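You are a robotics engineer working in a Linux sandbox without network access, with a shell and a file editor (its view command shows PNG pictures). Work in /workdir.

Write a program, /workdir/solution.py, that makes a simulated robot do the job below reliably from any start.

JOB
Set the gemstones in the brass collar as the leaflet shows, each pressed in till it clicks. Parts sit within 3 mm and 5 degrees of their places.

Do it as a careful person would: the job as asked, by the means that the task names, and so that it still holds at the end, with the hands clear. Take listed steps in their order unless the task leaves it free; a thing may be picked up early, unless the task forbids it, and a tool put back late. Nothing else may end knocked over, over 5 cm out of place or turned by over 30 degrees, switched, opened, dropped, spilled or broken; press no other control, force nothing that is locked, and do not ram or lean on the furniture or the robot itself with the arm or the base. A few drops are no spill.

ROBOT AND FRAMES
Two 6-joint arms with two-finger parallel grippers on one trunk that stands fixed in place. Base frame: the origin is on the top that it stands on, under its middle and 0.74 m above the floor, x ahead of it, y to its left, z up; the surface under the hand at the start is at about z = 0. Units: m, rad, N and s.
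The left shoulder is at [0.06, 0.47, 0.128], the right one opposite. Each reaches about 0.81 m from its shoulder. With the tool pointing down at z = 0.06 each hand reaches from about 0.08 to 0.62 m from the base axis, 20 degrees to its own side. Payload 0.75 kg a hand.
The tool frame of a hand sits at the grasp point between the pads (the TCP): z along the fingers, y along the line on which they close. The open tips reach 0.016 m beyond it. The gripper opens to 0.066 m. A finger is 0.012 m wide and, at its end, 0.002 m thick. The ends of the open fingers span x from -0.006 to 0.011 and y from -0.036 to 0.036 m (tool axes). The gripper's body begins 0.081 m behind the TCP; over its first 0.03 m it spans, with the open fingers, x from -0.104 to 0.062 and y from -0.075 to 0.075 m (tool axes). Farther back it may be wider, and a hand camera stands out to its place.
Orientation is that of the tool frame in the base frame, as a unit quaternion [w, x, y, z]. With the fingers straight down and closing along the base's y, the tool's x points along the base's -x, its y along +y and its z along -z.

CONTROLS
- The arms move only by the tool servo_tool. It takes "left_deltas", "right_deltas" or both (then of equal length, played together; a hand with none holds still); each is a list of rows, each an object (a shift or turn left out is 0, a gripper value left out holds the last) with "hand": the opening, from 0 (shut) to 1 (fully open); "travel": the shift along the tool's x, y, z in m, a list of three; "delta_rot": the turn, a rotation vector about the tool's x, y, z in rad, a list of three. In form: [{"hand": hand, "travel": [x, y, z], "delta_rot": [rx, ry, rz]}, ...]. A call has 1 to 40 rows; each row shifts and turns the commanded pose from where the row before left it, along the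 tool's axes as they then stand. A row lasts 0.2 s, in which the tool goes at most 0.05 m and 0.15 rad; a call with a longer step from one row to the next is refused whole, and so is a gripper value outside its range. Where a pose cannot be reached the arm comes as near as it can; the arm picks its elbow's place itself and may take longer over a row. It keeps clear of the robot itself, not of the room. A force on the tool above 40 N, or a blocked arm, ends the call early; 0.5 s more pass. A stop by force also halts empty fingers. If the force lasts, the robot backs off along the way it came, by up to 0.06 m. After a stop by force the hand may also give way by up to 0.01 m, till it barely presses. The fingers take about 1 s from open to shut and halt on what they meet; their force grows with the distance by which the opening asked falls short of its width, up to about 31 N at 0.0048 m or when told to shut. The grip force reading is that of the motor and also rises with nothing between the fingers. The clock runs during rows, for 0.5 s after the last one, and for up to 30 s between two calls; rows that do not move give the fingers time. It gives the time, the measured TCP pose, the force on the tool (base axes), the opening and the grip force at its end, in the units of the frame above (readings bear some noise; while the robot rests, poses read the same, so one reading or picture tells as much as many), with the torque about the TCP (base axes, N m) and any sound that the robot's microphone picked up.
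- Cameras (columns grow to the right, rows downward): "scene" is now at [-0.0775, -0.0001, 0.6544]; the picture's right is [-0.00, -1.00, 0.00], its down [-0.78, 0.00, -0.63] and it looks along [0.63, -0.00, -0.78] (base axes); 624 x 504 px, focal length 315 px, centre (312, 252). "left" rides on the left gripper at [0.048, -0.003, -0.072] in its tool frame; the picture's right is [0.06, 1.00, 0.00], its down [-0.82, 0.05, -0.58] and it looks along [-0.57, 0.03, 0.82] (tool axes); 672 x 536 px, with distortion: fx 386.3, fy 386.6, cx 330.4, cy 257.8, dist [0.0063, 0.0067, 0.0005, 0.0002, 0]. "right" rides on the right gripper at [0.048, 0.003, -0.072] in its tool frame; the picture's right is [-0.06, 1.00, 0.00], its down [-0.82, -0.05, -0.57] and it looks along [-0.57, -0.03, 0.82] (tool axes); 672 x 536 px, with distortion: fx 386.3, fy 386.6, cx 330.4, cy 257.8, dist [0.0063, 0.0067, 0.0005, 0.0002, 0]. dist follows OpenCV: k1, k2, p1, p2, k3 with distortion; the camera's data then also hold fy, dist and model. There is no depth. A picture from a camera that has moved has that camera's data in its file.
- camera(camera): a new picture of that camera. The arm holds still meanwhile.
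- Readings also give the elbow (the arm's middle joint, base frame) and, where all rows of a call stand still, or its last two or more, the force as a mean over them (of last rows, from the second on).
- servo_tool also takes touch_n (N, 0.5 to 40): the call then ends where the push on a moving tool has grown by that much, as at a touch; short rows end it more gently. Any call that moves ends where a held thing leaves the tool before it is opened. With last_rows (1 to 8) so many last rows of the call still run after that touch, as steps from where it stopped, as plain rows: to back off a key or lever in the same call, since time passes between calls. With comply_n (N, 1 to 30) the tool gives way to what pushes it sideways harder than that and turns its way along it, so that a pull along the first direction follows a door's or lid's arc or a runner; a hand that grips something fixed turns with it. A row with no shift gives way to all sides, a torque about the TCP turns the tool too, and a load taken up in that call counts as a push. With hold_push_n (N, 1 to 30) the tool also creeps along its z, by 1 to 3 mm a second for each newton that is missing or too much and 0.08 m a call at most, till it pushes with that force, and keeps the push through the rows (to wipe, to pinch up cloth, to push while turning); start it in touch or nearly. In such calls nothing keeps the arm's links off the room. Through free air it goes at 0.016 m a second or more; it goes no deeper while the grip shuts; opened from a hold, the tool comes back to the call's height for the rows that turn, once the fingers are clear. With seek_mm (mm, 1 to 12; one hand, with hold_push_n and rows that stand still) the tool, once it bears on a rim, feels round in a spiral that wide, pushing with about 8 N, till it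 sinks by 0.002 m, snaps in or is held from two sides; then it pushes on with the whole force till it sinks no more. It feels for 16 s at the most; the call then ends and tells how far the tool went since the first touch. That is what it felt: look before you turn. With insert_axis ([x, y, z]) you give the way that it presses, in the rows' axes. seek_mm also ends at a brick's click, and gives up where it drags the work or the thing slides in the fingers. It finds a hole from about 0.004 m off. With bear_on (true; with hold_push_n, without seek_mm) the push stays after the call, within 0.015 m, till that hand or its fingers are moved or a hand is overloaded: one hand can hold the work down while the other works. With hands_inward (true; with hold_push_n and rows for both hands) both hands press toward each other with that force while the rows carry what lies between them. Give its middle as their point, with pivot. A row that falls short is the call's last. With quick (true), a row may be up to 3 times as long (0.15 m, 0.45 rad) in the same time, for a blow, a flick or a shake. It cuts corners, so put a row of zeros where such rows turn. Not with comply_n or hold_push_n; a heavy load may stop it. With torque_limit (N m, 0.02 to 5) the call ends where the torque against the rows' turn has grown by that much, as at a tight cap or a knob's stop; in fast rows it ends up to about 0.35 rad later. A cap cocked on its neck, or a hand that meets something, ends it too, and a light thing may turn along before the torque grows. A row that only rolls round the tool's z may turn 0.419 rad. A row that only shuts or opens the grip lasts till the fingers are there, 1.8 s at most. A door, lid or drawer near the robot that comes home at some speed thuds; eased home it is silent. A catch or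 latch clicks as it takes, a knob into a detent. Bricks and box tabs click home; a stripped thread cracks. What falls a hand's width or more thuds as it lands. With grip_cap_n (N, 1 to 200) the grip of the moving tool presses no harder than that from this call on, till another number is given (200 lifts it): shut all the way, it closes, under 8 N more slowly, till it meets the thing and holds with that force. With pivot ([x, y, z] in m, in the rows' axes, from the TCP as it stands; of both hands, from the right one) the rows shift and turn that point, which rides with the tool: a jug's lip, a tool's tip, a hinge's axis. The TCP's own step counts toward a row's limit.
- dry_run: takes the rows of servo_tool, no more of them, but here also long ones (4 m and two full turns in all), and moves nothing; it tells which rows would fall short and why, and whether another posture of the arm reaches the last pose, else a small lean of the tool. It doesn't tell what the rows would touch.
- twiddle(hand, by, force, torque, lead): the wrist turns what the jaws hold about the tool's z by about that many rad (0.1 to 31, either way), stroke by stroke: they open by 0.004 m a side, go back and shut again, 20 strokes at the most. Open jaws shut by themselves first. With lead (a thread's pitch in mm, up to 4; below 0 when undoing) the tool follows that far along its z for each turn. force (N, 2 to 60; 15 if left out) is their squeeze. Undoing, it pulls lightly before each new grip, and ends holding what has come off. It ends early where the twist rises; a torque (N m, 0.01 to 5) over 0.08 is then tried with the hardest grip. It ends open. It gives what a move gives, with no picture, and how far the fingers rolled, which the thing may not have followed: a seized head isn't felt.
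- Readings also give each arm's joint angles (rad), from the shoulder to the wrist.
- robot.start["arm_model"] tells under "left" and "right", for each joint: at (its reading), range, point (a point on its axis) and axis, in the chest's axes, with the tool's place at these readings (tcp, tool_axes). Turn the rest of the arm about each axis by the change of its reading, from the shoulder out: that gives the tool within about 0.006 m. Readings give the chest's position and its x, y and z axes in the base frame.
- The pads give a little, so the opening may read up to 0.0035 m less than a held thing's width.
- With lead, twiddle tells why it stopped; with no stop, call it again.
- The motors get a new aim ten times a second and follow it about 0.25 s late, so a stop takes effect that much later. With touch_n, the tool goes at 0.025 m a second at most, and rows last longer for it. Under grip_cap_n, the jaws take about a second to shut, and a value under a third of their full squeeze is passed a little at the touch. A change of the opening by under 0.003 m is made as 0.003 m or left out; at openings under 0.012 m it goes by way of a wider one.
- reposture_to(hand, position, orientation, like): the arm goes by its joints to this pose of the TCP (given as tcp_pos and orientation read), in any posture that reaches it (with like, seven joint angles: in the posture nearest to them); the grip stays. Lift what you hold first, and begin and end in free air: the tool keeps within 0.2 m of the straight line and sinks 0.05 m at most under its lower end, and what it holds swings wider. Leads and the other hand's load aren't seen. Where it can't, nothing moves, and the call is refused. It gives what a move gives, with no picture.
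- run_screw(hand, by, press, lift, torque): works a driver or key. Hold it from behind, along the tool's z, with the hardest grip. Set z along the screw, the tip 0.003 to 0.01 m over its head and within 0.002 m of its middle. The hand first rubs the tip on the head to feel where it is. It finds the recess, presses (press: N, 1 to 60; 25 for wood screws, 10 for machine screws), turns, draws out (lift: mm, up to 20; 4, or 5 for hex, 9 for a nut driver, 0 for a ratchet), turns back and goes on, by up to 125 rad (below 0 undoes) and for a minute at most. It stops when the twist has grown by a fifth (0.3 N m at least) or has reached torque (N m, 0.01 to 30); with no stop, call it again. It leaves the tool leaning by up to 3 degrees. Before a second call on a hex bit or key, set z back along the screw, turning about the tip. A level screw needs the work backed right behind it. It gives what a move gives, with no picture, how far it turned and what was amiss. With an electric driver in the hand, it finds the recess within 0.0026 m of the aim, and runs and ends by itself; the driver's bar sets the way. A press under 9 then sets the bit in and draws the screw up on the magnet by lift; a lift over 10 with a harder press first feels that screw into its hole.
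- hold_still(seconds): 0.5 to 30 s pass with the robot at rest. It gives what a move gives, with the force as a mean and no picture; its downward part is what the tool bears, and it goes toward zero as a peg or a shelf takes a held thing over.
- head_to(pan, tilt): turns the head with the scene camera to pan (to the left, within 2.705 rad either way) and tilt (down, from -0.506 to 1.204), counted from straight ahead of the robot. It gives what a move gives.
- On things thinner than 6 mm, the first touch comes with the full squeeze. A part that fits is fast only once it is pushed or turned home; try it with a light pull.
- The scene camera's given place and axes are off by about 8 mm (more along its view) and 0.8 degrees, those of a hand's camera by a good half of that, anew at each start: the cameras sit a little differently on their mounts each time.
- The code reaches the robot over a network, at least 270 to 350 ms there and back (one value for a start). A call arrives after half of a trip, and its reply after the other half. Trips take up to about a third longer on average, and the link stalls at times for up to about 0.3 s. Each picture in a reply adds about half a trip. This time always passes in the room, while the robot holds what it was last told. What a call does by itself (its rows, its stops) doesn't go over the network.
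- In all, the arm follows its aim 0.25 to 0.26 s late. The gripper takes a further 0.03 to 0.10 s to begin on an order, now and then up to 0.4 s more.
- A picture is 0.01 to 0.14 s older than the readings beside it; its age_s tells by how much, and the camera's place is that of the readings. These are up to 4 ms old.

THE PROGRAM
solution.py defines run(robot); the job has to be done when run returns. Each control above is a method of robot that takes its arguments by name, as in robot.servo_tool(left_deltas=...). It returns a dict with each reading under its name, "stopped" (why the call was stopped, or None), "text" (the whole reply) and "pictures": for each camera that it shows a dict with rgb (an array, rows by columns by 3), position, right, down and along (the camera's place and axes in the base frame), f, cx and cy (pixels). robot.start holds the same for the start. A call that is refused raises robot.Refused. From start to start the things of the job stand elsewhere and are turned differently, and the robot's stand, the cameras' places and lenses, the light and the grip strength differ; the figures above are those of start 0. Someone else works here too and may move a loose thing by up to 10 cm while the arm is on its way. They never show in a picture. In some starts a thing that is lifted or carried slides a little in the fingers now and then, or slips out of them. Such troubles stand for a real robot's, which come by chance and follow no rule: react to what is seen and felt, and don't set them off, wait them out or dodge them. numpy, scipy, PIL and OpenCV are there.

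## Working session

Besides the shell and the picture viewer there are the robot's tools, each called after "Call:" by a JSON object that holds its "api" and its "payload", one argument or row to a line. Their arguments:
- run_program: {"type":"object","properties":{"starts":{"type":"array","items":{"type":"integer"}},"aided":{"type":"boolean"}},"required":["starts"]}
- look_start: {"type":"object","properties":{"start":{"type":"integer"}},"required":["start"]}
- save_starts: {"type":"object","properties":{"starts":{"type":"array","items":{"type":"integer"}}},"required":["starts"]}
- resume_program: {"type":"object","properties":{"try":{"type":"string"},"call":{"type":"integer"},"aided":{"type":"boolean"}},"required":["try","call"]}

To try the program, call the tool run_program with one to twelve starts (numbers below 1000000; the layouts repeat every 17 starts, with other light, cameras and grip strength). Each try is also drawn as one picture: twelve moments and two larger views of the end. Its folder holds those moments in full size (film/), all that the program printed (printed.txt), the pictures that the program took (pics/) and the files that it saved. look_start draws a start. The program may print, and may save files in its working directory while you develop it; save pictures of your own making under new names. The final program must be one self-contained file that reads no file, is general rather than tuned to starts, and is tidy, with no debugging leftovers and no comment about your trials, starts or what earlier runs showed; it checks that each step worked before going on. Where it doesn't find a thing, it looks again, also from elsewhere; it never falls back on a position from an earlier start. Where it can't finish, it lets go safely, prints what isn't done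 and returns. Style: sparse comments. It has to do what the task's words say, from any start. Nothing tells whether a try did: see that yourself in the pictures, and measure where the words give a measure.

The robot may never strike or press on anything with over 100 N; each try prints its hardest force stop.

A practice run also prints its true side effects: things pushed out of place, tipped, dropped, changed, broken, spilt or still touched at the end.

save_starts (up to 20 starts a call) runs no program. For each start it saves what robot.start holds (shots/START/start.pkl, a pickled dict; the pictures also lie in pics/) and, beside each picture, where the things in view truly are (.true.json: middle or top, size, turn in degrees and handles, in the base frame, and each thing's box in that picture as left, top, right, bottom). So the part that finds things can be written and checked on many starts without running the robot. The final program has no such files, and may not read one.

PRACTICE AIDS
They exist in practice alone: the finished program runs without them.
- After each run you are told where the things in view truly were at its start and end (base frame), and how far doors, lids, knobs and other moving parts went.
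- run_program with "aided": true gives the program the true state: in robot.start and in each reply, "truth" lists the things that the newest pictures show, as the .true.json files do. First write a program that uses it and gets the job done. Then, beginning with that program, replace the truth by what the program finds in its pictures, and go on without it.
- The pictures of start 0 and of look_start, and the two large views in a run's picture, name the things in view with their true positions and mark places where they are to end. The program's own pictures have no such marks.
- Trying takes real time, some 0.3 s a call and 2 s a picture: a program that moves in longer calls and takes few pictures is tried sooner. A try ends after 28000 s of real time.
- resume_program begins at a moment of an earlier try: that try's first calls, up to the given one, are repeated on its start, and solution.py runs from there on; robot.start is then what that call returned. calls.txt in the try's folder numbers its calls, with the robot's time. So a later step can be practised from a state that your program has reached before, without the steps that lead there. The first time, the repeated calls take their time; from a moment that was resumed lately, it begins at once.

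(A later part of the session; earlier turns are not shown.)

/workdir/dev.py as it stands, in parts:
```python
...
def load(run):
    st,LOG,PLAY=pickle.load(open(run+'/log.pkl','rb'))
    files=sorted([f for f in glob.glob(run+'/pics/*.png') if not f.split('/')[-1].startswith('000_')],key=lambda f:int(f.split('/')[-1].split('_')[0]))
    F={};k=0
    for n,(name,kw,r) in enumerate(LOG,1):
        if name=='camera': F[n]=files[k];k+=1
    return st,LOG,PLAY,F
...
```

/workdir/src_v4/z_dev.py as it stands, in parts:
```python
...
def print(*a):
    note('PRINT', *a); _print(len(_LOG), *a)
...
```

Call:
{"api": "run_program", "payload": {
  "starts": [107,108,109,110,111,112]
}}

```text
start 107: the program ran to its end; ended at 1447 s after 689 calls; force stops 1, the hardest at 40 N; side effects: none; picture: runs/026_start107/film.png
truly, at the start (base frame, m): red gemstone middle [0.252, 0.294, 0.014], turned -87.0 degrees; white gemstone middle [0.079, -0.176, 0.012], turned -79.0 degrees; white gemstone middle [0.093, -0.25, 0.012], turned -79.0 degrees; blue gemstone middle [0.313, 0.242, 0.013], turned -87.0 degrees; blue gemstone middle [0.191, 0.342, 0.013], turned -87.0 degrees; white gemstone middle [0.135, -0.177, 0.012], turned -79.0 degrees; green gemstone middle [0.307, 0.349, 0.012], turned -87.0 degrees; green gemstone middle [0.197, 0.236, 0.012], turned -87.0 degrees; green gemstone middle [0.255, 0.238, 0.012], turned -87.0 degrees; green gemstone middle [0.249, 0.349, 0.012], turned -87.0 degrees; brass collar middle [0.263, 0.01, 0.024], turned -90.0 degrees; leaflet middle [0.523, 0.27, 0.133], turned -100.0 degrees; leaflet middle [0.561, -0.215, 0.133], turned 90.0 degrees; large stone tray middle [0.252, 0.294, 0.006], turned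 -87.0 degrees; small stone tray middle [0.144, -0.221, 0.006], turned -79.0 degrees
truly, at the end (base frame, m): red gemstone middle [0.203, 0.009, 0.03], turned -135.0 degrees; white gemstone middle [0.242, 0.077, 0.028], turned 180.0 degrees; white gemstone middle [0.29, 0.085, 0.028], turned 147.0 degrees; blue gemstone middle [0.222, 0.06, 0.029], turned -172.0 degrees; blue gemstone middle [0.222, -0.042, 0.029], turned -94.0 degrees; green gemstone middle [0.313, -0.06, 0.028], turned 15.0 degrees; green gemstone middle [0.313, 0.077, 0.028], turned 132.0 degrees; white gemstone middle [0.289, -0.067, 0.028], turned 48.0 degrees; green gemstone middle [0.265, 0.085, 0.028], turned 159.0 degrees; green gemstone middle [0.265, -0.067, 0.028], turned -17.0 degrees; large stone tray middle [0.252, 0.294, 0.006], turned -87.0 degrees; small stone tray middle [0.144, -0.221, 0.006], turned -79.0 degrees; leaflet middle [0.523, 0.27, 0.133], turned -100.0 degrees; brass collar middle [0.263, 0.009, 0.024], turned -90.0 degrees; leaflet middle [0.561, -0.215, 0.133], turned 90.0 degrees
a white stone did not click

start 108: the program ran to its end; ended at 1014 s after 526 calls; force stops 0; side effects: none; picture: runs/026_start108/film.png
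truly, at the start (base frame, m): red gemstone middle [0.119, 0.222, 0.014], turned -90.0 degrees; white gemstone middle [0.218, -0.24, 0.012], turned -112.0 degrees; white gemstone middle [0.19, -0.31, 0.012], turned -112.0 degrees; blue gemstone middle [0.178, 0.168, 0.013], turned -90.0 degrees; blue gemstone middle [0.061, 0.274, 0.013], turned -90.0 degrees; white gemstone middle [0.265, -0.271, 0.012], turned -112.0 degrees; white gemstone middle [0.236, -0.341, 0.012], turned -112.0 degrees; green gemstone middle [0.177, 0.275, 0.012], turned -90.0 degrees; green gemstone middle [0.062, 0.167, 0.012], turned -90.0 degrees; white gemstone middle [0.312, -0.303, 0.012], turned -112.0 degrees; white gemstone middle [0.283, -0.372, 0.012], turned -112.0 degrees; green gemstone middle [0.12, 0.166, 0.012], turned -90.0 degrees; green gemstone middle [0.119, 0.277, 0.012], turned -90.0 degrees; leaflet middle [0.515, 0.238, 0.133], turned -105.0 degrees; brass collar middle [0.213, -0.04, 0.024], turned -90.0 degrees; leaflet middle [0.511, -0.265, 0.133], turned 90.0 degrees
truly, at the end (base frame, m): red gemstone middle [0.153, -0.038, 0.03], turned -103.0 degrees; white gemstone middle [0.239, -0.116, 0.028], turned 15.0 degrees; white gemstone middle [0.158, -0.067, 0.028], turned -52.0 degrees; blue gemstone middle [0.173, 0.012, 0.029], turned -149.0 degrees; blue gemstone middle [0.171, -0.089, 0.029], turned -15.0 degrees; white gemstone middle [0.192, -0.106, 0.028], turned -12.0 degrees; white gemstone middle [0.194, 0.029, 0.028], turned 65.0 degrees; green gemstone middle [0.262, -0.108, 0.028], turned 29.0 degrees; green gemstone middle [0.264, 0.028, 0.028], turned 157.0 degrees; white gemstone middle [0.159, -0.01, 0.028], turned -76.0 degrees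; white gemstone middle [0.241, 0.037, 0.028], turned 42.0 degrees; green gemstone middle [0.217, 0.037, 0.028], turned -176.0 degrees; green gemstone middle [0.214, -0.115, 0.028], turned 6.0 degrees; small stone tray middle [0.248, -0.313, 0.006], turned -112.0 degrees; large stone tray middle [0.119, 0.222, 0.006], turned -90.0 degrees; leaflet middle [0.515, 0.238, 0.133], turned -105.0 degrees

start 109: the program ran to its end; ended at 1069 s after 550 calls; force stops 0; side effects: none; picture: runs/026_start109/film.png
truly, at the start (base frame, m): red gemstone middle [0.218, 0.263, 0.014], turned -78.0 degrees; blue gemstone middle [0.286, 0.221, 0.013], turned -78.0 degrees; green gemstone middle [0.264, 0.326, 0.012], turned -78.0 degrees; brass collar middle [0.263, 0.01, 0.024], turned -90.0 degrees; leaflet middle [0.529, 0.246, 0.133], turned -97.0 degrees; large stone tray middle [0.218, 0.263, 0.006], turned -78.0 degrees; small stone tray middle [0.119, -0.233, 0.006], turned -71.0 degrees; leaflet middle [0.561, -0.215, 0.133], turned 90.0 degrees
truly, at the end (base frame, m): red gemstone middle [0.203, 0.011, 0.03], turned -116.0 degrees; white gemstone middle [0.244, 0.078, 0.028], turned -178.0 degrees; white gemstone middle [0.291, 0.086, 0.028], turned 152.0 degrees; blue gemstone middle [0.223, 0.061, 0.029], turned -158.0 degrees; green gemstone middle [0.314, 0.078, 0.028], turned 151.0 degrees; white gemstone middle [0.242, -0.057, 0.028], turned 5.0 degrees; green gemstone middle [0.267, 0.086, 0.028], turned 175.0 degrees; large stone tray middle [0.218, 0.263, 0.006], turned -78.0 degrees; small stone tray middle [0.119, -0.233, 0.006], turned -71.0 degrees; leaflet middle [0.529, 0.246, 0.133], turned -97.0 degrees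; brass collar middle [0.264, 0.01, 0.024], turned -91.0 degrees; leaflet middle [0.561, -0.215, 0.133], turned 90.0 degrees

start 110: the program ran to its end; ended at 1108 s after 536 calls; force stops 0; side effects: none; picture: runs/026_start110/film.png
truly, at the start (base frame, m): red gemstone middle [0.267, 0.246, 0.014], turned -95.0 degrees; white gemstone middle [0.28, -0.278, 0.012], turned -96.0 degrees; white gemstone middle [0.272, -0.353, 0.012], turned -96.0 degrees; blue gemstone middle [0.32, 0.186, 0.013], turned -95.0 degrees; blue gemstone middle [0.215, 0.303, 0.013], turned -95.0 degrees; white gemstone middle [0.334, -0.296, 0.012], turned -96.0 degrees; white gemstone middle [0.325, -0.37, 0.012], turned -96.0 degrees; green gemstone middle [0.33, 0.292, 0.012], turned -95.0 degrees; green gemstone middle [0.204, 0.197, 0.012], turned -95.0 degrees; white gemstone middle [0.387, -0.313, 0.012], turned -96.0 degrees; white gemstone middle [0.379, -0.387, 0.012], turned -96.0 degrees; green gemstone middle [0.262, 0.19, 0.012], turned -95.0 degrees; green gemstone middle [0.273, 0.301, 0.012], turned -95.0 degrees; brass collar middle [0.313, -0.04, 0.024], turned -90.0 degrees; large stone tray middle [0.267, 0.246, 0.006], turned -95.0 degrees; leaflet middle [0.586, 0.25, 0.133], turned -70.0 degrees
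truly, at the end (base frame, m): red gemstone middle [0.251, -0.038, 0.03], turned -140.0 degrees; white gemstone middle [0.29, -0.107, 0.028], turned 6.0 degrees; white gemstone middle [0.257, -0.01, 0.028], turned -57.0 degrees; blue gemstone middle [0.271, 0.012, 0.029], turned -175.0 degrees; blue gemstone middle [0.27, -0.09, 0.029], turned -44.0 degrees; white gemstone middle [0.337, -0.116, 0.028], turned 52.0 degrees; white gemstone middle [0.292, 0.029, 0.028], turned 96.0 degrees; green gemstone middle [0.361, -0.108, 0.028], turned 15.0 degrees; green gemstone middle [0.362, 0.029, 0.028], turned 125.0 degrees; white gemstone middle [0.256, -0.067, 0.028], turned -14.0 degrees; white gemstone middle [0.339, 0.037, 0.028], turned -175.0 degrees; green gemstone middle [0.315, 0.037, 0.028], turned 156.0 degrees; green gemstone middle [0.313, -0.115, 0.028], turned 6.0 degrees; large stone tray middle [0.267, 0.246, 0.006], turned -95.0 degrees; small stone tray middle [0.329, -0.34, 0.006], turned -96.0 degrees; brass collar middle [0.312, -0.039, 0.024], turned -91.0 degrees
a green stone is no longer where it was seen

start 111: the program ran to its end; ended at 1321 s after 651 calls; force stops 0; side effects: none; picture: runs/026_start111/film.png
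truly, at the start (base frame, m): red gemstone middle [0.205, 0.249, 0.014], turned -74.0 degrees; white gemstone middle [0.189, -0.256, 0.012], turned -83.0 degrees; white gemstone middle [0.198, -0.33, 0.012], turned -83.0 degrees; blue gemstone middle [0.276, 0.213, 0.013], turned -74.0 degrees; blue gemstone middle [0.135, 0.283, 0.013], turned -74.0 degrees; white gemstone middle [0.245, -0.26, 0.012], turned -83.0 degrees; white gemstone middle [0.254, -0.334, 0.012], turned -83.0 degrees; green gemstone middle [0.246, 0.316, 0.012], turned -74.0 degrees; green gemstone middle [0.165, 0.18, 0.012], turned -74.0 degrees; white gemstone middle [0.301, -0.264, 0.012], turned -83.0 degrees; white gemstone middle [0.31, -0.338, 0.012], turned -83.0 degrees; green gemstone middle [0.221, 0.196, 0.012], turned -74.0 degrees; green gemstone middle [0.19, 0.302, 0.012], turned -74.0 degrees; leaflet middle [0.534, 0.21, 0.133], turned -74.0 degrees; large stone tray middle [0.205, 0.249, 0.006], turned -74.0 degrees; brass collar middle [0.213, -0.04, 0.024], turned -90.0 degrees
truly, at the end (base frame, m): red gemstone middle [0.153, -0.04, 0.03], turned -66.0 degrees; white gemstone middle [0.192, -0.108, 0.028], turned 6.0 degrees; white gemstone middle [0.158, -0.012, 0.028], turned -55.0 degrees; blue gemstone middle [0.172, 0.011, 0.029], turned -153.0 degrees; blue gemstone middle [0.172, -0.091, 0.029], turned -21.0 degrees; white gemstone middle [0.239, -0.117, 0.028], turned 55.0 degrees; white gemstone middle [0.193, 0.027, 0.028], turned 97.0 degrees; green gemstone middle [0.263, -0.109, 0.028], turned 26.0 degrees; green gemstone middle [0.216, 0.036, 0.028], turned -168.0 degrees; white gemstone middle [0.158, -0.068, 0.028], turned -12.0 degrees; white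 gemstone middle [0.24, 0.036, 0.028], turned 70.0 degrees; green gemstone middle [0.263, 0.028, 0.028], turned 149.0 degrees; green gemstone middle [0.215, -0.116, 0.028], turned 7.0 degrees; small stone tray middle [0.251, -0.305, 0.006], turned -83.0 degrees; large stone tray middle [0.205, 0.249, 0.006], turned -74.0 degrees; brass collar middle [0.214, -0.04, 0.024], turned -90.0 degrees
a green stone is no longer where it was seen

start 112: the program ran to its end; ended at 1286 s after 631 calls; force stops 0; side effects: none; picture: runs/026_start112/film.png
truly, at the start (base frame, m): red gemstone middle [0.28, 0.284, 0.014], turned -65.0 degrees; white gemstone middle [0.115, -0.227, 0.012], turned -68.0 degrees; white gemstone middle [0.143, -0.296, 0.012], turned -68.0 degrees; blue gemstone middle [0.355, 0.259, 0.013], turned -65.0 degrees; blue gemstone middle [0.205, 0.307, 0.013], turned -65.0 degrees; white gemstone middle [0.17, -0.217, 0.012], turned -68.0 degrees; white gemstone middle [0.198, -0.286, 0.012], turned -68.0 degrees; green gemstone middle [0.31, 0.356, 0.012], turned -65.0 degrees; green gemstone middle [0.25, 0.21, 0.012], turned -65.0 degrees; white gemstone middle [0.226, -0.207, 0.012], turned -68.0 degrees; white gemstone middle [0.253, -0.276, 0.012], turned -68.0 degrees; green gemstone middle [0.303, 0.233, 0.012], turned -65.0 degrees; green gemstone middle [0.257, 0.334, 0.012], turned -65.0 degrees; brass collar middle [0.313, 0.01, 0.024], turned -90.0 degrees; large stone tray middle [0.28, 0.284, 0.006], turned -65.0 degrees; small stone tray middle [0.187, -0.258, 0.006], turned -68.0 degrees
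truly, at the end (base frame, m): red gemstone middle [0.253, 0.013, 0.03], turned -117.0 degrees; white gemstone middle [0.259, 0.041, 0.028], turned -77.0 degrees; white gemstone middle [0.342, 0.087, 0.028], turned 166.0 degrees; blue gemstone middle [0.271, -0.039, 0.029], turned -83.0 degrees; blue gemstone middle [0.273, 0.063, 0.029], turned -148.0 degrees; white gemstone middle [0.258, -0.016, 0.028], turned -26.0 degrees; white gemstone middle [0.294, 0.079, 0.028], turned -149.0 degrees; green gemstone middle [0.361, -0.058, 0.028], turned 39.0 degrees; green gemstone middle [0.317, 0.087, 0.028], turned -177.0 degrees; white gemstone middle [0.291, -0.056, 0.028], turned 20.0 degrees; white gemstone middle [0.338, -0.066, 0.028], turned 68.0 degrees; green gemstone middle [0.365, 0.078, 0.028], turned 136.0 degrees; green gemstone middle [0.314, -0.065, 0.028], turned 12.0 degrees; large stone tray middle [0.28, 0.284, 0.006], turned -65.0 degrees; small stone tray middle [0.187, -0.258, 0.006], turned -68.0 degrees; brass collar middle [0.314, 0.011, 0.024], turned -91.0 degrees
```

```bash
cd /workdir && cat > ends.py <<'EOF'
import cv2,numpy as np,glob,sys
ims=[]
for r in sorted(glob.glob(f'runs/{sys.argv[1]}_*')):
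    im=cv2.imread(sorted(glob.glob(r+'/film/*.png'))[-1])
    c=cv2.resize(im[110:230,210:430],None,fx=2.3,fy=2.3,interpolation=cv2.INTER_CUBIC)
    cv2.putText(c,r.split('start')[1],(5,22),0,0.7,(0,0,255),2);ims.append(c)
cv2.imwrite('tmp/a.png',np.vstack([np.hstack(ims[i:i+3]) for i in range(0,len(ims),3)]))
EOF
python3 ends.py 026; ls runs/026_start107; grep -n -i -E "stop|snap|click|heard" runs/026_start107/calls.txt | head -20; tail -2 runs/026_start107/calls.txt | cut -c1-200
```

```text
calls.txt
film
film.png
pics
printed.txt
solution.py
688 1438.6 s reposture_to
689 1446.6 s servo_tool
```

View /workdir/tmp/a.png

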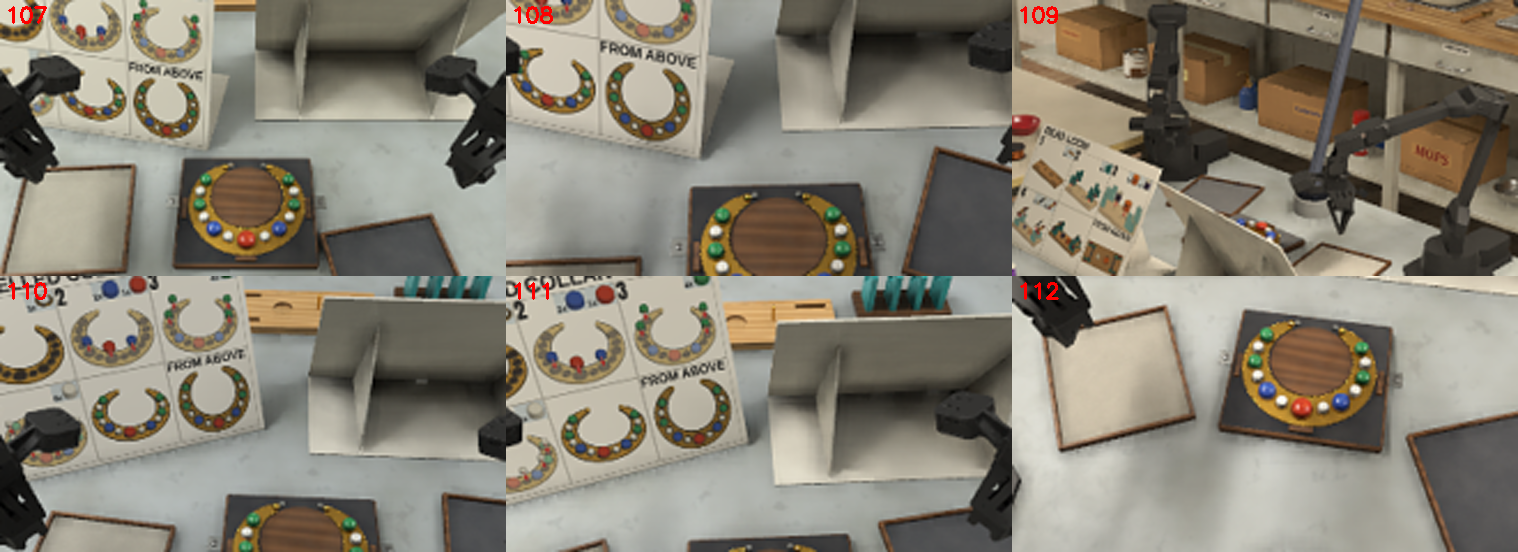

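```bash
cd /workdir && python3 - <<'EOF'
import cv2,numpy as np,glob
def pics(r): return sorted(glob.glob(f'runs/{r}/pics/*.png'),key=lambda f:int(f.split('/')[-1].split('_')[0]))
def tile(f):
    im=cv2.resize(cv2.imread(f),(300,240),interpolation=cv2.INTER_AREA);cv2.putText(im,f.split('start')[1][:3]+' '+f.split('/')[-1][:5],(3,232),0,0.55,(0,255,255),2);return im
P=pics('026_start107');print(len(P))
import json
calls=[l.split() for l in open('runs/026_start107/calls.txt') if l[0].isdigit()]
cams=[int(c[0]) for c in calls if c[-1]=='camera' or 'camera' in c];print(cams[-45:])
a=[tile(f) for f in pics('026_start109')[-13:][::3]]
b=[tile(f) for f in P[-44:][:40:4]]
ims=a+b
cv2.imwrite('tmp/a.png',np.vstack([np.hstack(ims[i:i+5]) for i in range(0,15,5)]))
EOF
```

```text
130
[454, 457, 460, 463, 465, 474, 476, 482, 494, 497, 501, 504, 506, 516, 518, 525, 537, 540, 543, 546, 549, 551, 559, 569, 572, 575, 578, 580, 590, 592, 601, 618, 621, 625, 628, 630, 638, 648, 651, 654, 657, 659, 666, 668, 676]
```

View /workdir/tmp/a.png

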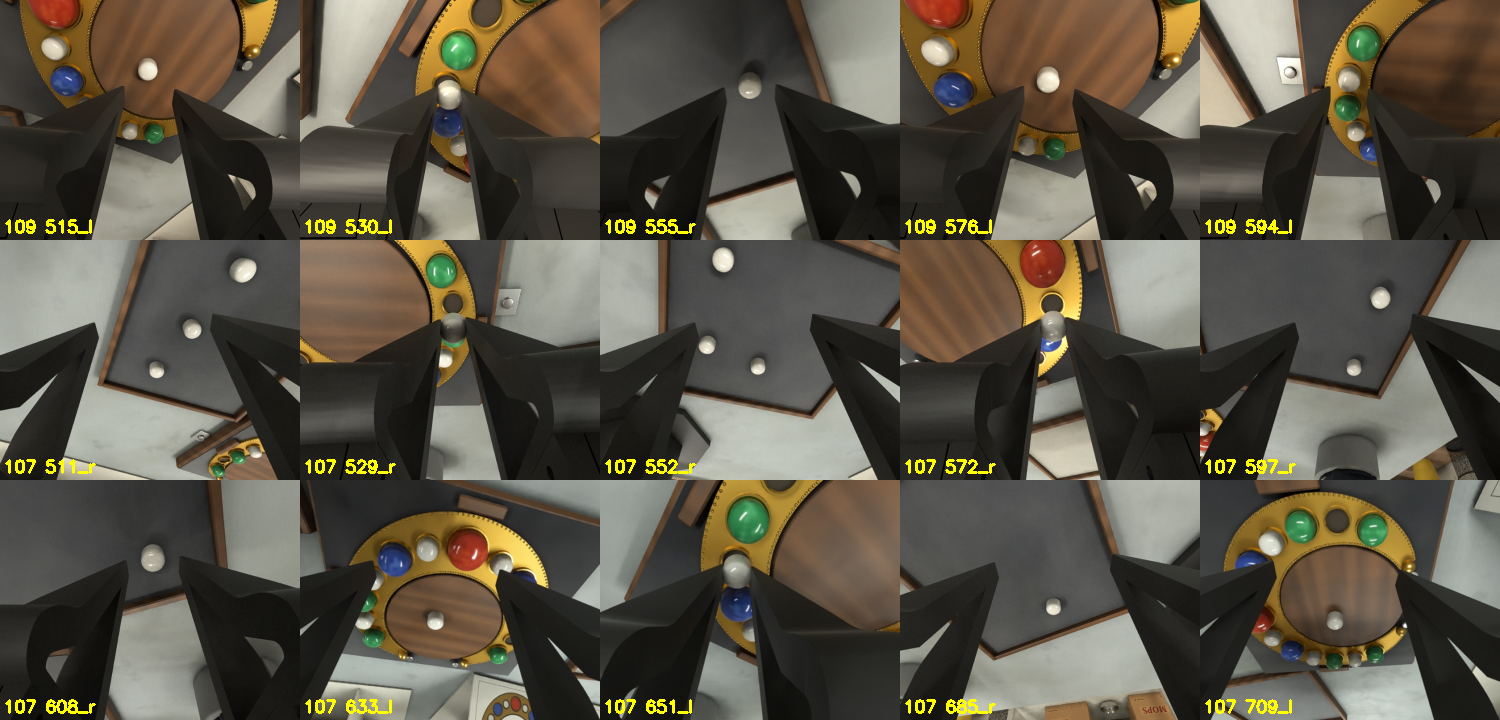

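```bash
cd /workdir && python3 - <<'EOF'
import cv2,numpy as np,glob
def pics(r): return sorted(glob.glob(f'runs/{r}/pics/*.png'),key=lambda f:int(f.split('/')[-1].split('_')[0]))
def tile(f):
    im=cv2.resize(cv2.imread(f)[40:360,170:490],(230,230),interpolation=cv2.INTER_AREA);cv2.putText(im,f.split('/')[-1][:5],(3,222),0,0.55,(0,255,255),2);return im
P=pics('026_start107')
ims=[tile(f) for f in P[-64:-46]]
cv2.imwrite('tmp/a.png',np.vstack([np.hstack(ims[i:i+6]) for i in range(0,18,6)]))
EOF
md5sum solution.py
```

```text
ec4516eb1d6eb4d3b10a8931465a8640  solution.py
```

View /workdir/tmp/a.png

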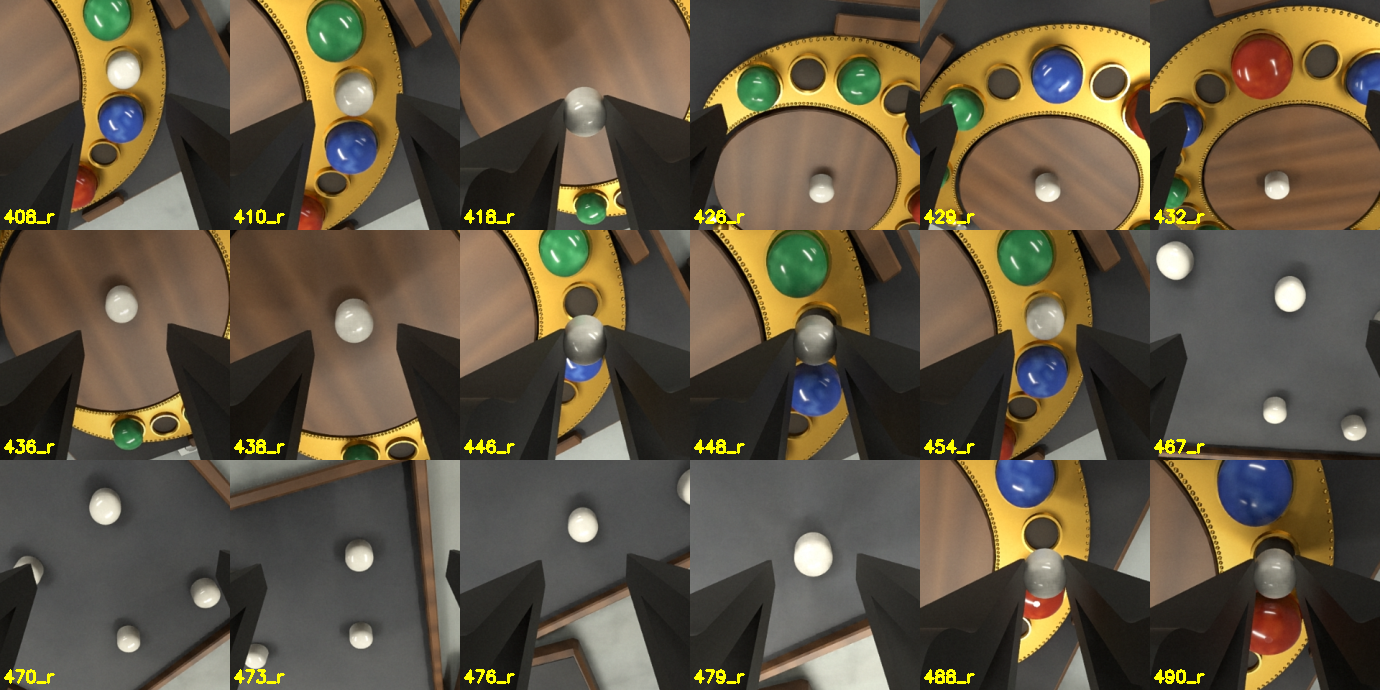

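Call:
{"api": "run_program", "payload": {
  "starts": [113,114,115,116,117,118]
}}

```text
start 113: the program ran to its end; ended at 1066 s after 547 calls; force stops 0; side effects: none; picture: runs/027_start113/film.png
truly, at the start (base frame, m): red gemstone middle [0.276, 0.306, 0.014], turned -110.0 degrees; blue gemstone middle [0.311, 0.234, 0.013], turned -110.0 degrees; blue gemstone middle [0.24, 0.375, 0.013], turned -110.0 degrees; green gemstone middle [0.349, 0.334, 0.012], turned -110.0 degrees; green gemstone middle [0.203, 0.275, 0.012], turned -110.0 degrees; white gemstone middle [0.31, -0.21, 0.012], turned -96.0 degrees; green gemstone middle [0.257, 0.254, 0.012], turned -110.0 degrees; green gemstone middle [0.295, 0.358, 0.012], turned -110.0 degrees; brass collar middle [0.313, 0.01, 0.024], turned -90.0 degrees; small stone tray middle [0.252, -0.238, 0.006], turned -96.0 degrees; large stone tray middle [0.276, 0.306, 0.006], turned -110.0 degrees; leaflet middle [0.611, -0.215, 0.133], turned 90.0 degrees; leaflet middle [0.613, 0.234, 0.133], turned -86.0 degrees
truly, at the end (base frame, m): red gemstone middle [0.253, 0.01, 0.03], turned -163.0 degrees; white gemstone middle [0.293, 0.077, 0.028], turned -178.0 degrees; blue gemstone middle [0.272, 0.06, 0.029], turned 165.0 degrees; blue gemstone middle [0.272, -0.041, 0.029], turned -135.0 degrees; green gemstone middle [0.363, 0.077, 0.028], turned 102.0 degrees; white gemstone middle [0.34, 0.085, 0.028], turned 167.0 degrees; green gemstone middle [0.316, 0.085, 0.028], turned 134.0 degrees; large stone tray middle [0.276, 0.306, 0.006], turned -110.0 degrees; small stone tray middle [0.252, -0.238, 0.006], turned -96.0 degrees; brass collar middle [0.314, 0.009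, 0.024], turned -90.0 degrees; leaflet middle [0.613, 0.234, 0.133], turned -86.0 degrees; leaflet middle [0.611, -0.215, 0.133], turned 90.0 degrees

start 114: the program ran to its end; ended at 1092 s after 543 calls; force stops 0; side effects: none; picture: runs/027_start114/film.png
truly, at the start (base frame, m): red gemstone middle [0.3, 0.251, 0.014], turned -99.0 degrees; white gemstone middle [0.15, -0.227, 0.012], turned -72.0 degrees; white gemstone middle [0.173, -0.299, 0.012], turned -72.0 degrees; blue gemstone middle [0.35, 0.188, 0.013], turned -99.0 degrees; blue gemstone middle [0.251, 0.311, 0.013], turned -99.0 degrees; white gemstone middle [0.205, -0.221, 0.012], turned -72.0 degrees; white gemstone middle [0.228, -0.292, 0.012], turned -72.0 degrees; green gemstone middle [0.366, 0.293, 0.012], turned -99.0 degrees; green gemstone middle [0.235, 0.205, 0.012], turned -99.0 degrees; white gemstone middle [0.261, -0.215, 0.012], turned -72.0 degrees; white gemstone middle [0.284, -0.286, 0.012], turned -72.0 degrees; green gemstone middle [0.292, 0.195, 0.012], turned -99.0 degrees; green gemstone middle [0.309, 0.305, 0.012], turned -99.0 degrees; brass collar middle [0.313, 0.01, 0.024], turned -90.0 degrees; large stone tray middle [0.3, 0.251, 0.006], turned -99.0 degrees; leaflet middle [0.649, 0.245, 0.133], turned -84.0 degrees
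truly, at the end (base frame, m): red gemstone middle [0.253, 0.011, 0.03], turned -146.0 degrees; white gemstone middle [0.258, -0.017, 0.028], turned -31.0 degrees; white gemstone middle [0.34, 0.087, 0.028], turned 169.0 degrees; blue gemstone middle [0.272, 0.062, 0.029], turned 177.0 degrees; blue gemstone middle [0.271, -0.04, 0.029], turned -112.0 degrees; white gemstone middle [0.339, -0.066, 0.028], turned 54.0 degrees; white gemstone middle [0.292, 0.078, 0.028], turned -147.0 degrees; green gemstone middle [0.363, 0.079, 0.028], turned 92.0 degrees; green gemstone middle [0.362, -0.058, 0.028], turned 21.0 degrees; white gemstone middle [0.292, -0.057, 0.028], turned 24.0 degrees; white gemstone middle [0.258, 0.039, 0.028], turned -41.0 degrees; green gemstone middle [0.315, 0.087, 0.028], turned 146.0 degrees; green gemstone middle [0.315, -0.065, 0.028], turned -20.0 degrees; small stone tray middle [0.219, -0.264, 0.006], turned -72.0 degrees; large stone tray middle [0.3, 0.251, 0.006], turned -99.0 degrees; brass collar middle [0.313, 0.011, 0.024], turned -90.0 degrees
a green stone is no longer where it was seen

start 115: the program ran to its end; ended at 1128 s after 550 calls; force stops 0; side effects: none; picture: runs/027_start115/film.png
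truly, at the start (base frame, m): red gemstone middle [0.133, 0.266, 0.014], turned -58.0 degrees; white gemstone middle [0.143, -0.237, 0.012], turned -51.0 degrees; white gemstone middle [0.19, -0.296, 0.012], turned -51.0 degrees; blue gemstone middle [0.211, 0.25, 0.013], turned -58.0 degrees; blue gemstone middle [0.056, 0.28, 0.013], turned -58.0 degrees; white gemstone middle [0.193, -0.211, 0.012], turned -51.0 degrees; white gemstone middle [0.24, -0.27, 0.012], turned -51.0 degrees; green gemstone middle [0.112, 0.189, 0.012], turned -58.0 degrees; white gemstone middle [0.242, -0.185, 0.012], turned -51.0 degrees; white gemstone middle [0.289, -0.244, 0.012], turned -51.0 degrees; green gemstone middle [0.162, 0.219, 0.012], turned -58.0 degrees; green gemstone middle [0.104, 0.313, 0.012], turned -58.0 degrees; brass collar middle [0.263, 0.01, 0.024], turned -90.0 degrees; leaflet middle [0.549, 0.249, 0.133], turned -83.0 degrees; small stone tray middle [0.221, -0.246, 0.006], turned -51.0 degrees; leaflet middle [0.561, -0.215, 0.133], turned 90.0 degrees
truly, at the end (base frame, m): red gemstone middle [0.203, 0.011, 0.03], turned -76.0 degrees; white gemstone middle [0.209, 0.039, 0.028], turned -52.0 degrees; white gemstone middle [0.291, 0.086, 0.028], turned -159.0 degrees; blue gemstone middle [0.223, 0.061, 0.029], turned -130.0 degrees; blue gemstone middle [0.222, -0.04, 0.029], turned -19.0 degrees; white gemstone middle [0.29, -0.066, 0.028], turned 69.0 degrees; white gemstone middle [0.243, 0.078, 0.028], turned -115.0 degrees; green gemstone middle [0.265, -0.066, 0.028], turned 29.0 degrees; green gemstone middle [0.313, -0.059, 0.028], turned 97.0 degrees; white gemstone middle [0.242, -0.057, 0.028], turned 39.0 degrees; white gemstone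 middle [0.208, -0.018, 0.028], turned 13.0 degrees; green gemstone middle [0.266, 0.086, 0.028], turned -155.0 degrees; green gemstone middle [0.314, 0.078, 0.028], turned 172.0 degrees; small stone tray middle [0.221, -0.246, 0.006], turned -51.0 degrees; large stone tray middle [0.133, 0.266, 0.006], turned -58.0 degrees; leaflet middle [0.549, 0.249, 0.133], turned -83.0 degrees
a green stone is no longer where it was seen

start 116: the program ran to its end; ended at 1257 s after 634 calls; force stops 0; side effects: none; picture: runs/027_start116/film.png
truly, at the start (base frame, m): red gemstone middle [0.264, 0.316, 0.014], turned -128.0 degrees; white gemstone middle [0.184, -0.228, 0.012], turned -91.0 degrees; white gemstone middle [0.183, -0.303, 0.012], turned -91.0 degrees; blue gemstone middle [0.276, 0.237, 0.013], turned -128.0 degrees; blue gemstone middle [0.25, 0.392, 0.013], turned -128.0 degrees; white gemstone middle [0.239, -0.241, 0.012], turned -91.0 degrees; white gemstone middle [0.237, -0.315, 0.012], turned -91.0 degrees; green gemstone middle [0.342, 0.321, 0.012], turned -128.0 degrees; green gemstone middle [0.185, 0.308, 0.012], turned -128.0 degrees; white gemstone middle [0.294, -0.253, 0.012], turned -91.0 degrees; white gemstone middle [0.292, -0.328, 0.012], turned -91.0 degrees; green gemstone middle [0.23, 0.271, 0.012], turned -128.0 degrees; green gemstone middle [0.298, 0.359, 0.012], turned -128.0 degrees; brass collar middle [0.263, 0.01, 0.024], turned -90.0 degrees; large stone tray middle [0.264, 0.316, 0.006], turned -128.0 degrees; leaflet middle [0.561, -0.215, 0.133], turned 90.0 degrees
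truly, at the end (base frame, m): red gemstone middle [0.203, 0.011, 0.03], turned 179.0 degrees; white gemstone middle [0.242, -0.057, 0.028], turned -8.0 degrees; blue gemstone middle [0.223, 0.062, 0.029], turned 151.0 degrees; blue gemstone middle [0.222, -0.04, 0.029], turned -158.0 degrees; white gemstone middle [0.291, 0.086, 0.028], turned 176.0 degrees; green gemstone middle [0.265, -0.065, 0.028], turned -66.0 degrees; green gemstone middle [0.314, 0.078, 0.028], turned 80.0 degrees; white gemstone middle [0.244, 0.078, 0.028], turned -138.0 degrees; green gemstone middle [0.267, 0.086, 0.028], turned 115.0 degrees; green gemstone middle [0.312, -0.059, 0.028], turned -33.0 degrees; large stone tray middle [0.264, 0.316, 0.006], turned -128.0 degrees; small stone tray middle [0.238, -0.286, 0.006], turned -91.0 degrees; leaflet middle [0.56, 0.3, 0.133], turned -89.0 degrees; brass collar middle [0.264, 0.011, 0.024], turned -91.0 degrees; leaflet middle [0.561, -0.215, 0.133], turned 90.0 degrees
a white stone is no longer where it was seen

start 117: the program ran to its end; ended at 1124 s after 565 calls; force stops 0; side effects: none; picture: runs/027_start117/film.png
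truly, at the start (base frame, m): green gemstone middle [0.349, 0.272, 0.012], turned -122.0 degrees; white gemstone middle [0.298, -0.248, 0.012], turned -93.0 degrees; white gemstone middle [0.294, -0.323, 0.012], turned -93.0 degrees; green gemstone middle [0.302, 0.306, 0.012], turned -122.0 degrees; brass collar middle [0.313, -0.04, 0.024], turned -90.0 degrees; large stone tray middle [0.273, 0.259, 0.006], turned -122.0 degrees; small stone tray middle [0.241, -0.279, 0.006], turned -93.0 degrees; leaflet middle [0.617, 0.193, 0.133], turned -73.0 degrees; leaflet middle [0.611, -0.265, 0.133], turned 90.0 degrees
truly, at the end (base frame, m): white gemstone middle [0.342, 0.036, 0.028], turned 149.0 degrees; blue gemstone middle [0.273, 0.013, 0.029], turned 158.0 degrees; white gemstone middle [0.294, 0.029, 0.028], turned 87.0 degrees; green gemstone middle [0.317, 0.037, 0.028], turned 128.0 degrees; green gemstone middle [0.365, 0.028, 0.028], turned 75.0 degrees; small stone tray middle [0.241, -0.279, 0.006], turned -93.0 degrees; large stone tray middle [0.273, 0.259, 0.006], turned -122.0 degrees; brass collar middle [0.314, -0.039, 0.024], turned -91.0 degrees; leaflet middle [0.611, -0.265, 0.133], turned 90.0 degrees; leaflet middle [0.617, 0.193, 0.133], turned -73.0 degrees
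a green stone is no longer where it was seen

start 118: the program ran to its end; ended at 1090 s after 544 calls; force stops 0; side effects: none; picture: runs/027_start118/film.png
truly, at the start (base frame, m): red gemstone middle [0.252, 0.308, 0.014], turned -92.0 degrees; white gemstone middle [0.216, -0.166, 0.012], turned -124.0 degrees; white gemstone middle [0.174, -0.229, 0.012], turned -124.0 degrees; blue gemstone middle [0.308, 0.25, 0.013], turned -92.0 degrees; blue gemstone middle [0.196, 0.362, 0.013], turned -92.0 degrees; white gemstone middle [0.255, -0.206, 0.012], turned -124.0 degrees; white gemstone middle [0.214, -0.268, 0.012], turned -124.0 degrees; green gemstone middle [0.312, 0.357, 0.012], turned -92.0 degrees; green gemstone middle [0.192, 0.255, 0.012], turned -92.0 degrees; white gemstone middle [0.295, -0.246, 0.012], turned -124.0 degrees; white gemstone middle [0.254, -0.308, 0.012], turned -124.0 degrees; green gemstone middle [0.25, 0.252, 0.012], turned -92.0 degrees; green gemstone middle [0.254, 0.363, 0.012], turned -92.0 degrees; leaflet middle [0.551, 0.244, 0.133], turned -107.0 degrees; brass collar middle [0.263, 0.01, 0.024], turned -90.0 degrees; large stone tray middle [0.252, 0.308, 0.006], turned -92.0 degrees
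truly, at the end (base frame, m): red gemstone middle [0.203, 0.01, 0.03], turned -128.0 degrees; white gemstone middle [0.242, -0.058, 0.028], turned -40.0 degrees; white gemstone middle [0.208, -0.018, 0.028], turned -80.0 degrees; blue gemstone middle [0.222, 0.061, 0.029], turned -179.0 degrees; blue gemstone middle [0.222, -0.041, 0.029], turned -111.0 degrees; white gemstone middle [0.29, -0.067, 0.028], turned 11.0 degrees; white gemstone middle [0.243, 0.077, 0.028], turned 165.0 degrees; green gemstone middle [0.265, -0.066, 0.028], turned -29.0 degrees; green gemstone middle [0.314, 0.078, 0.028], turned 125.0 degrees; white gemstone middle [0.209, 0.038, 0.028], turned -97.0 degrees; white gemstone middle [0.29, 0.086, 0.028], turned 145.0 degrees; green gemstone middle [0.266, 0.086, 0.028], turned 152.0 degrees; green gemstone middle [0.313, -0.059, 0.028], turned 10.0 degrees; large stone tray middle [0.252, 0.308, 0.006], turned -92.0 degrees; small stone tray middle [0.23, -0.243, 0.006], turned -124.0 degrees; leaflet middle [0.551, 0.244, 0.133], turned -107.0 degrees
a red stone is no longer where it was seen
```

```bash
cd /workdir && python3 - <<'EOF'
import cv2,numpy as np,glob
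def pics(r): return sorted(glob.glob(f'runs/{r}/pics/*.png'),key=lambda f:int(f.split('/')[-1].split('_')[0]))
rows=[]
for r in ('026_start109','027_start113','027_start116','027_start117'):
    P=pics(r);ims=[cv2.resize(cv2.imread(f),(340,272),interpolation=cv2.INTER_AREA) for f in (P[-6],P[-5],P[-1])]
    f=cv2.imread(sorted(glob.glob(f'runs/{r}/film/*.png'))[-1]);ims.append(cv2.resize(f[90:300,150:490],(440,272),interpolation=cv2.INTER_CUBIC))
    cv2.putText(ims[0],r[-3:],(4,24),0,0.8,(0,255,255),2);rows.append(np.hstack(ims))
cv2.imwrite('tmp/a.png',np.vstack(rows))
EOF
cat runs/02[67]_*/printed.txt | sort | uniq -c; md5sum solution.py runs/02[67]_*/solution.py | cut -c1-32 | uniq -c
```

```text
      5 a green stone is no longer where it was seen
      1 a red stone is no longer where it was seen
      1 a white stone did not click
      1 a white stone is no longer where it was seen
     13 ec4516eb1d6eb4d3b10a8931465a8640
```

View /workdir/tmp/a.png

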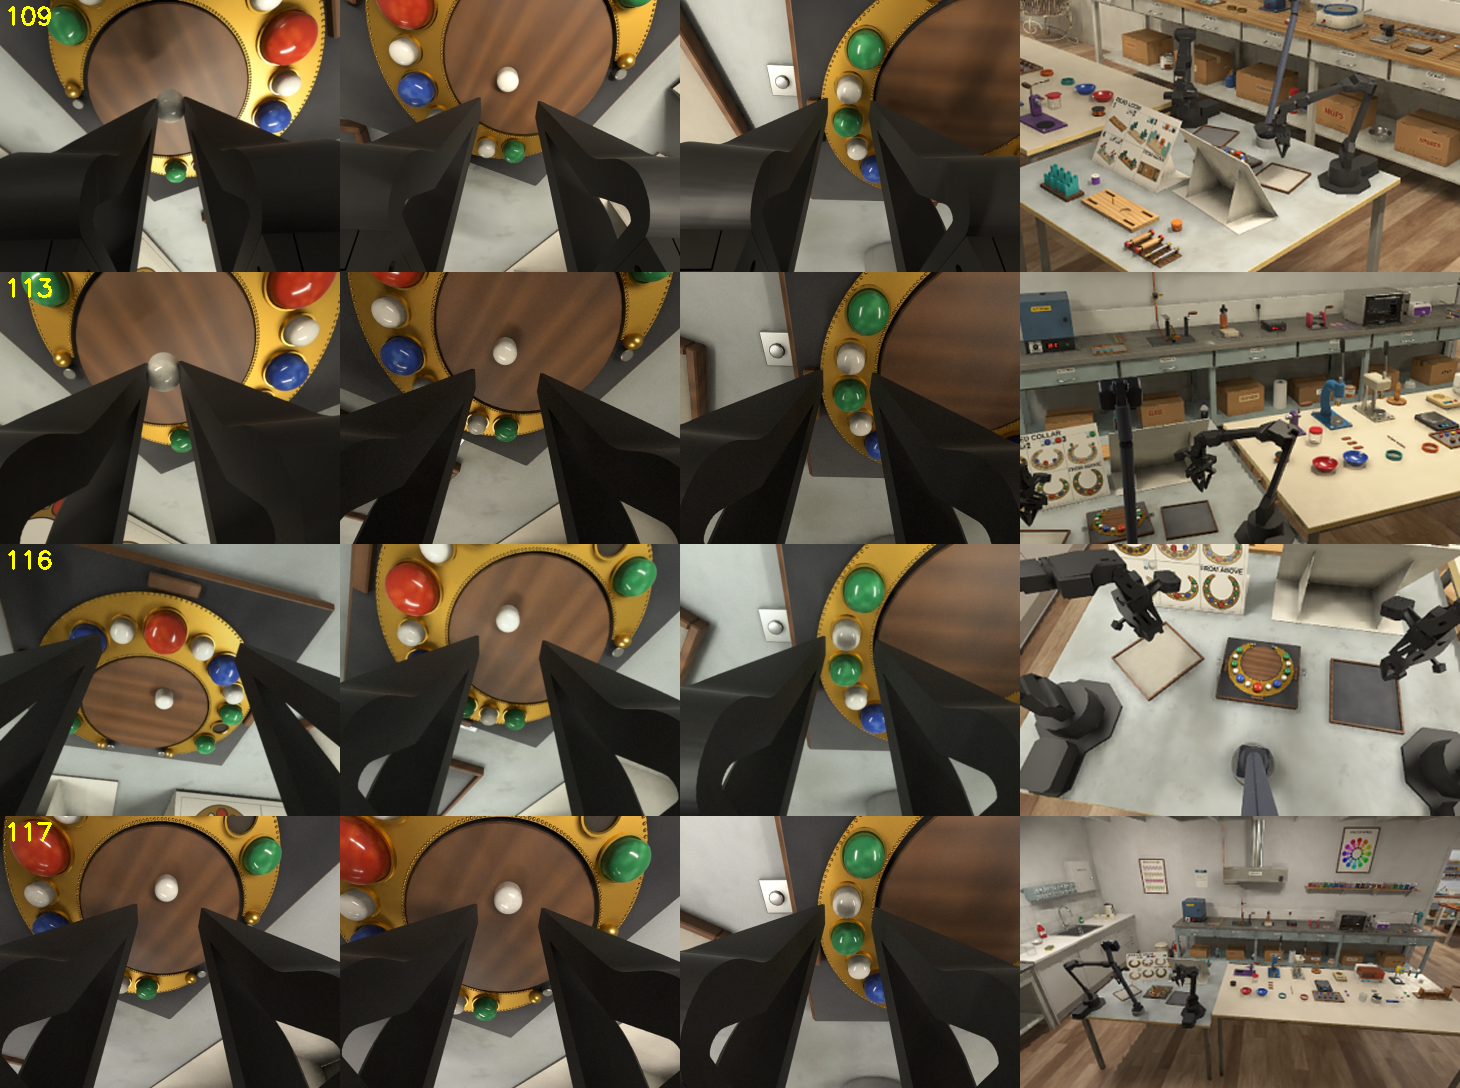

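```bash
cd /workdir && python3 - <<'EOF'
import cv2,numpy as np,glob,json
def pics(r): return sorted(glob.glob(f'runs/{r}/pics/*.png'),key=lambda f:int(f.split('/')[-1].split('_')[0]))
for r in sorted(glob.glob('runs/02[567]_*')):
    P=pics(r[5:]);z=[json.load(open(f[:-4]+'.json'))['position'][2] for f in P if glob.glob(f[:-4]+'.json')]
    print(r[-3:],len(P),'high views',sum(0.2<x<0.4 for x in z[3:]),end=' | ')
P=pics('027_start116');H=[f for f in P[3:] if json.load(open(f[:-4]+'.json'))['position'][2]>0.22]
print([f.split('/')[-1][:5] for f in H])
sel=H[2:6]+H[-2:];i=P.index(H[-1]);sel+=P[i+1:i+5]
ims=[]
for f in sel:
    im=cv2.resize(cv2.imread(f),(300,240),interpolation=cv2.INTER_AREA);cv2.putText(im,f.split('/')[-1][:5],(3,232),0,0.55,(0,255,255),2);ims.append(im)
cv2.imwrite('tmp/a.png',np.vstack([np.hstack(ims[i:i+5]) for i in range(0,10,5)]))
EOF
```

```text
101 92 high views 4 | 102 94 high views 4 | 103 93 high views 5 | 104 92 high views 4 | 105 89 high views 4 | 106 117 high views 25 | 107 130 high views 7 | 108 90 high views 5 | 109 94 high views 6 | 110 94 high views 5 | 111 124 high views 25 | 112 112 high views 6 | 113 93 high views 5 | 114 96 high views 6 | 115 95 high views 6 | 116 119 high views 27 | 117 96 high views 6 | 118 95 high views 6 | ['009_r', '031_l', '052_l', '355_l', '360_r', '577_r', '580_r', '584_r', '587_r', '590_r', '593_r', '596_r', '599_r', '604_l', '607_l', '610_l', '613_l', '617_l', '620_l', '623_l', '626_l', '631_r', '634_r', '637_r', '640_r', '644_r', '647_r']
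```

View /workdir/tmp/a.png

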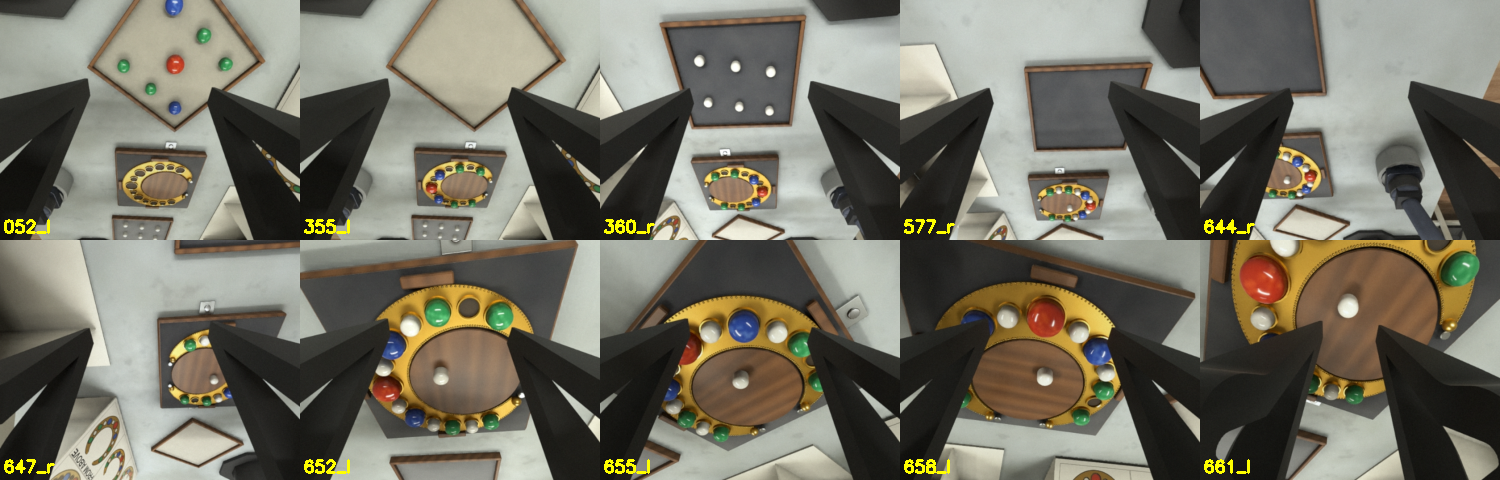

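```bash
cd /workdir && md5sum solution.py sol_clean_v4.py && wc -l solution.py && python3 -m py_compile solution.py && grep -nE "open\(|truth|imwrite|pickle|np\.load|np\.save" solution.py; grep -n "#" solution.py | head -40
```

```text
ec4516eb1d6eb4d3b10a8931465a8640  solution.py
ec4516eb1d6eb4d3b10a8931465a8640  sol_clean_v4.py
1282 solution.py
16:# Stones: radius, height of the straight wall, height of the dome.
23:# The leaflet: stones from the middle socket to either end, and the order of its steps.
27:# The collar, about its middle, with its gap toward +x.
39:# A socket's rim is rounded, so its edge shows farther out or in with the slope of the line of sight.
715:                # The robot keeps four decimals of a row, so the remainder is carried into the next.
812:# Places from which the hands' cameras together cover the top.
815:# From this quality on, a sighting counts as clear.
1054:            # The flat foot of a tipped stone may mirror the lamp at the second look.
```

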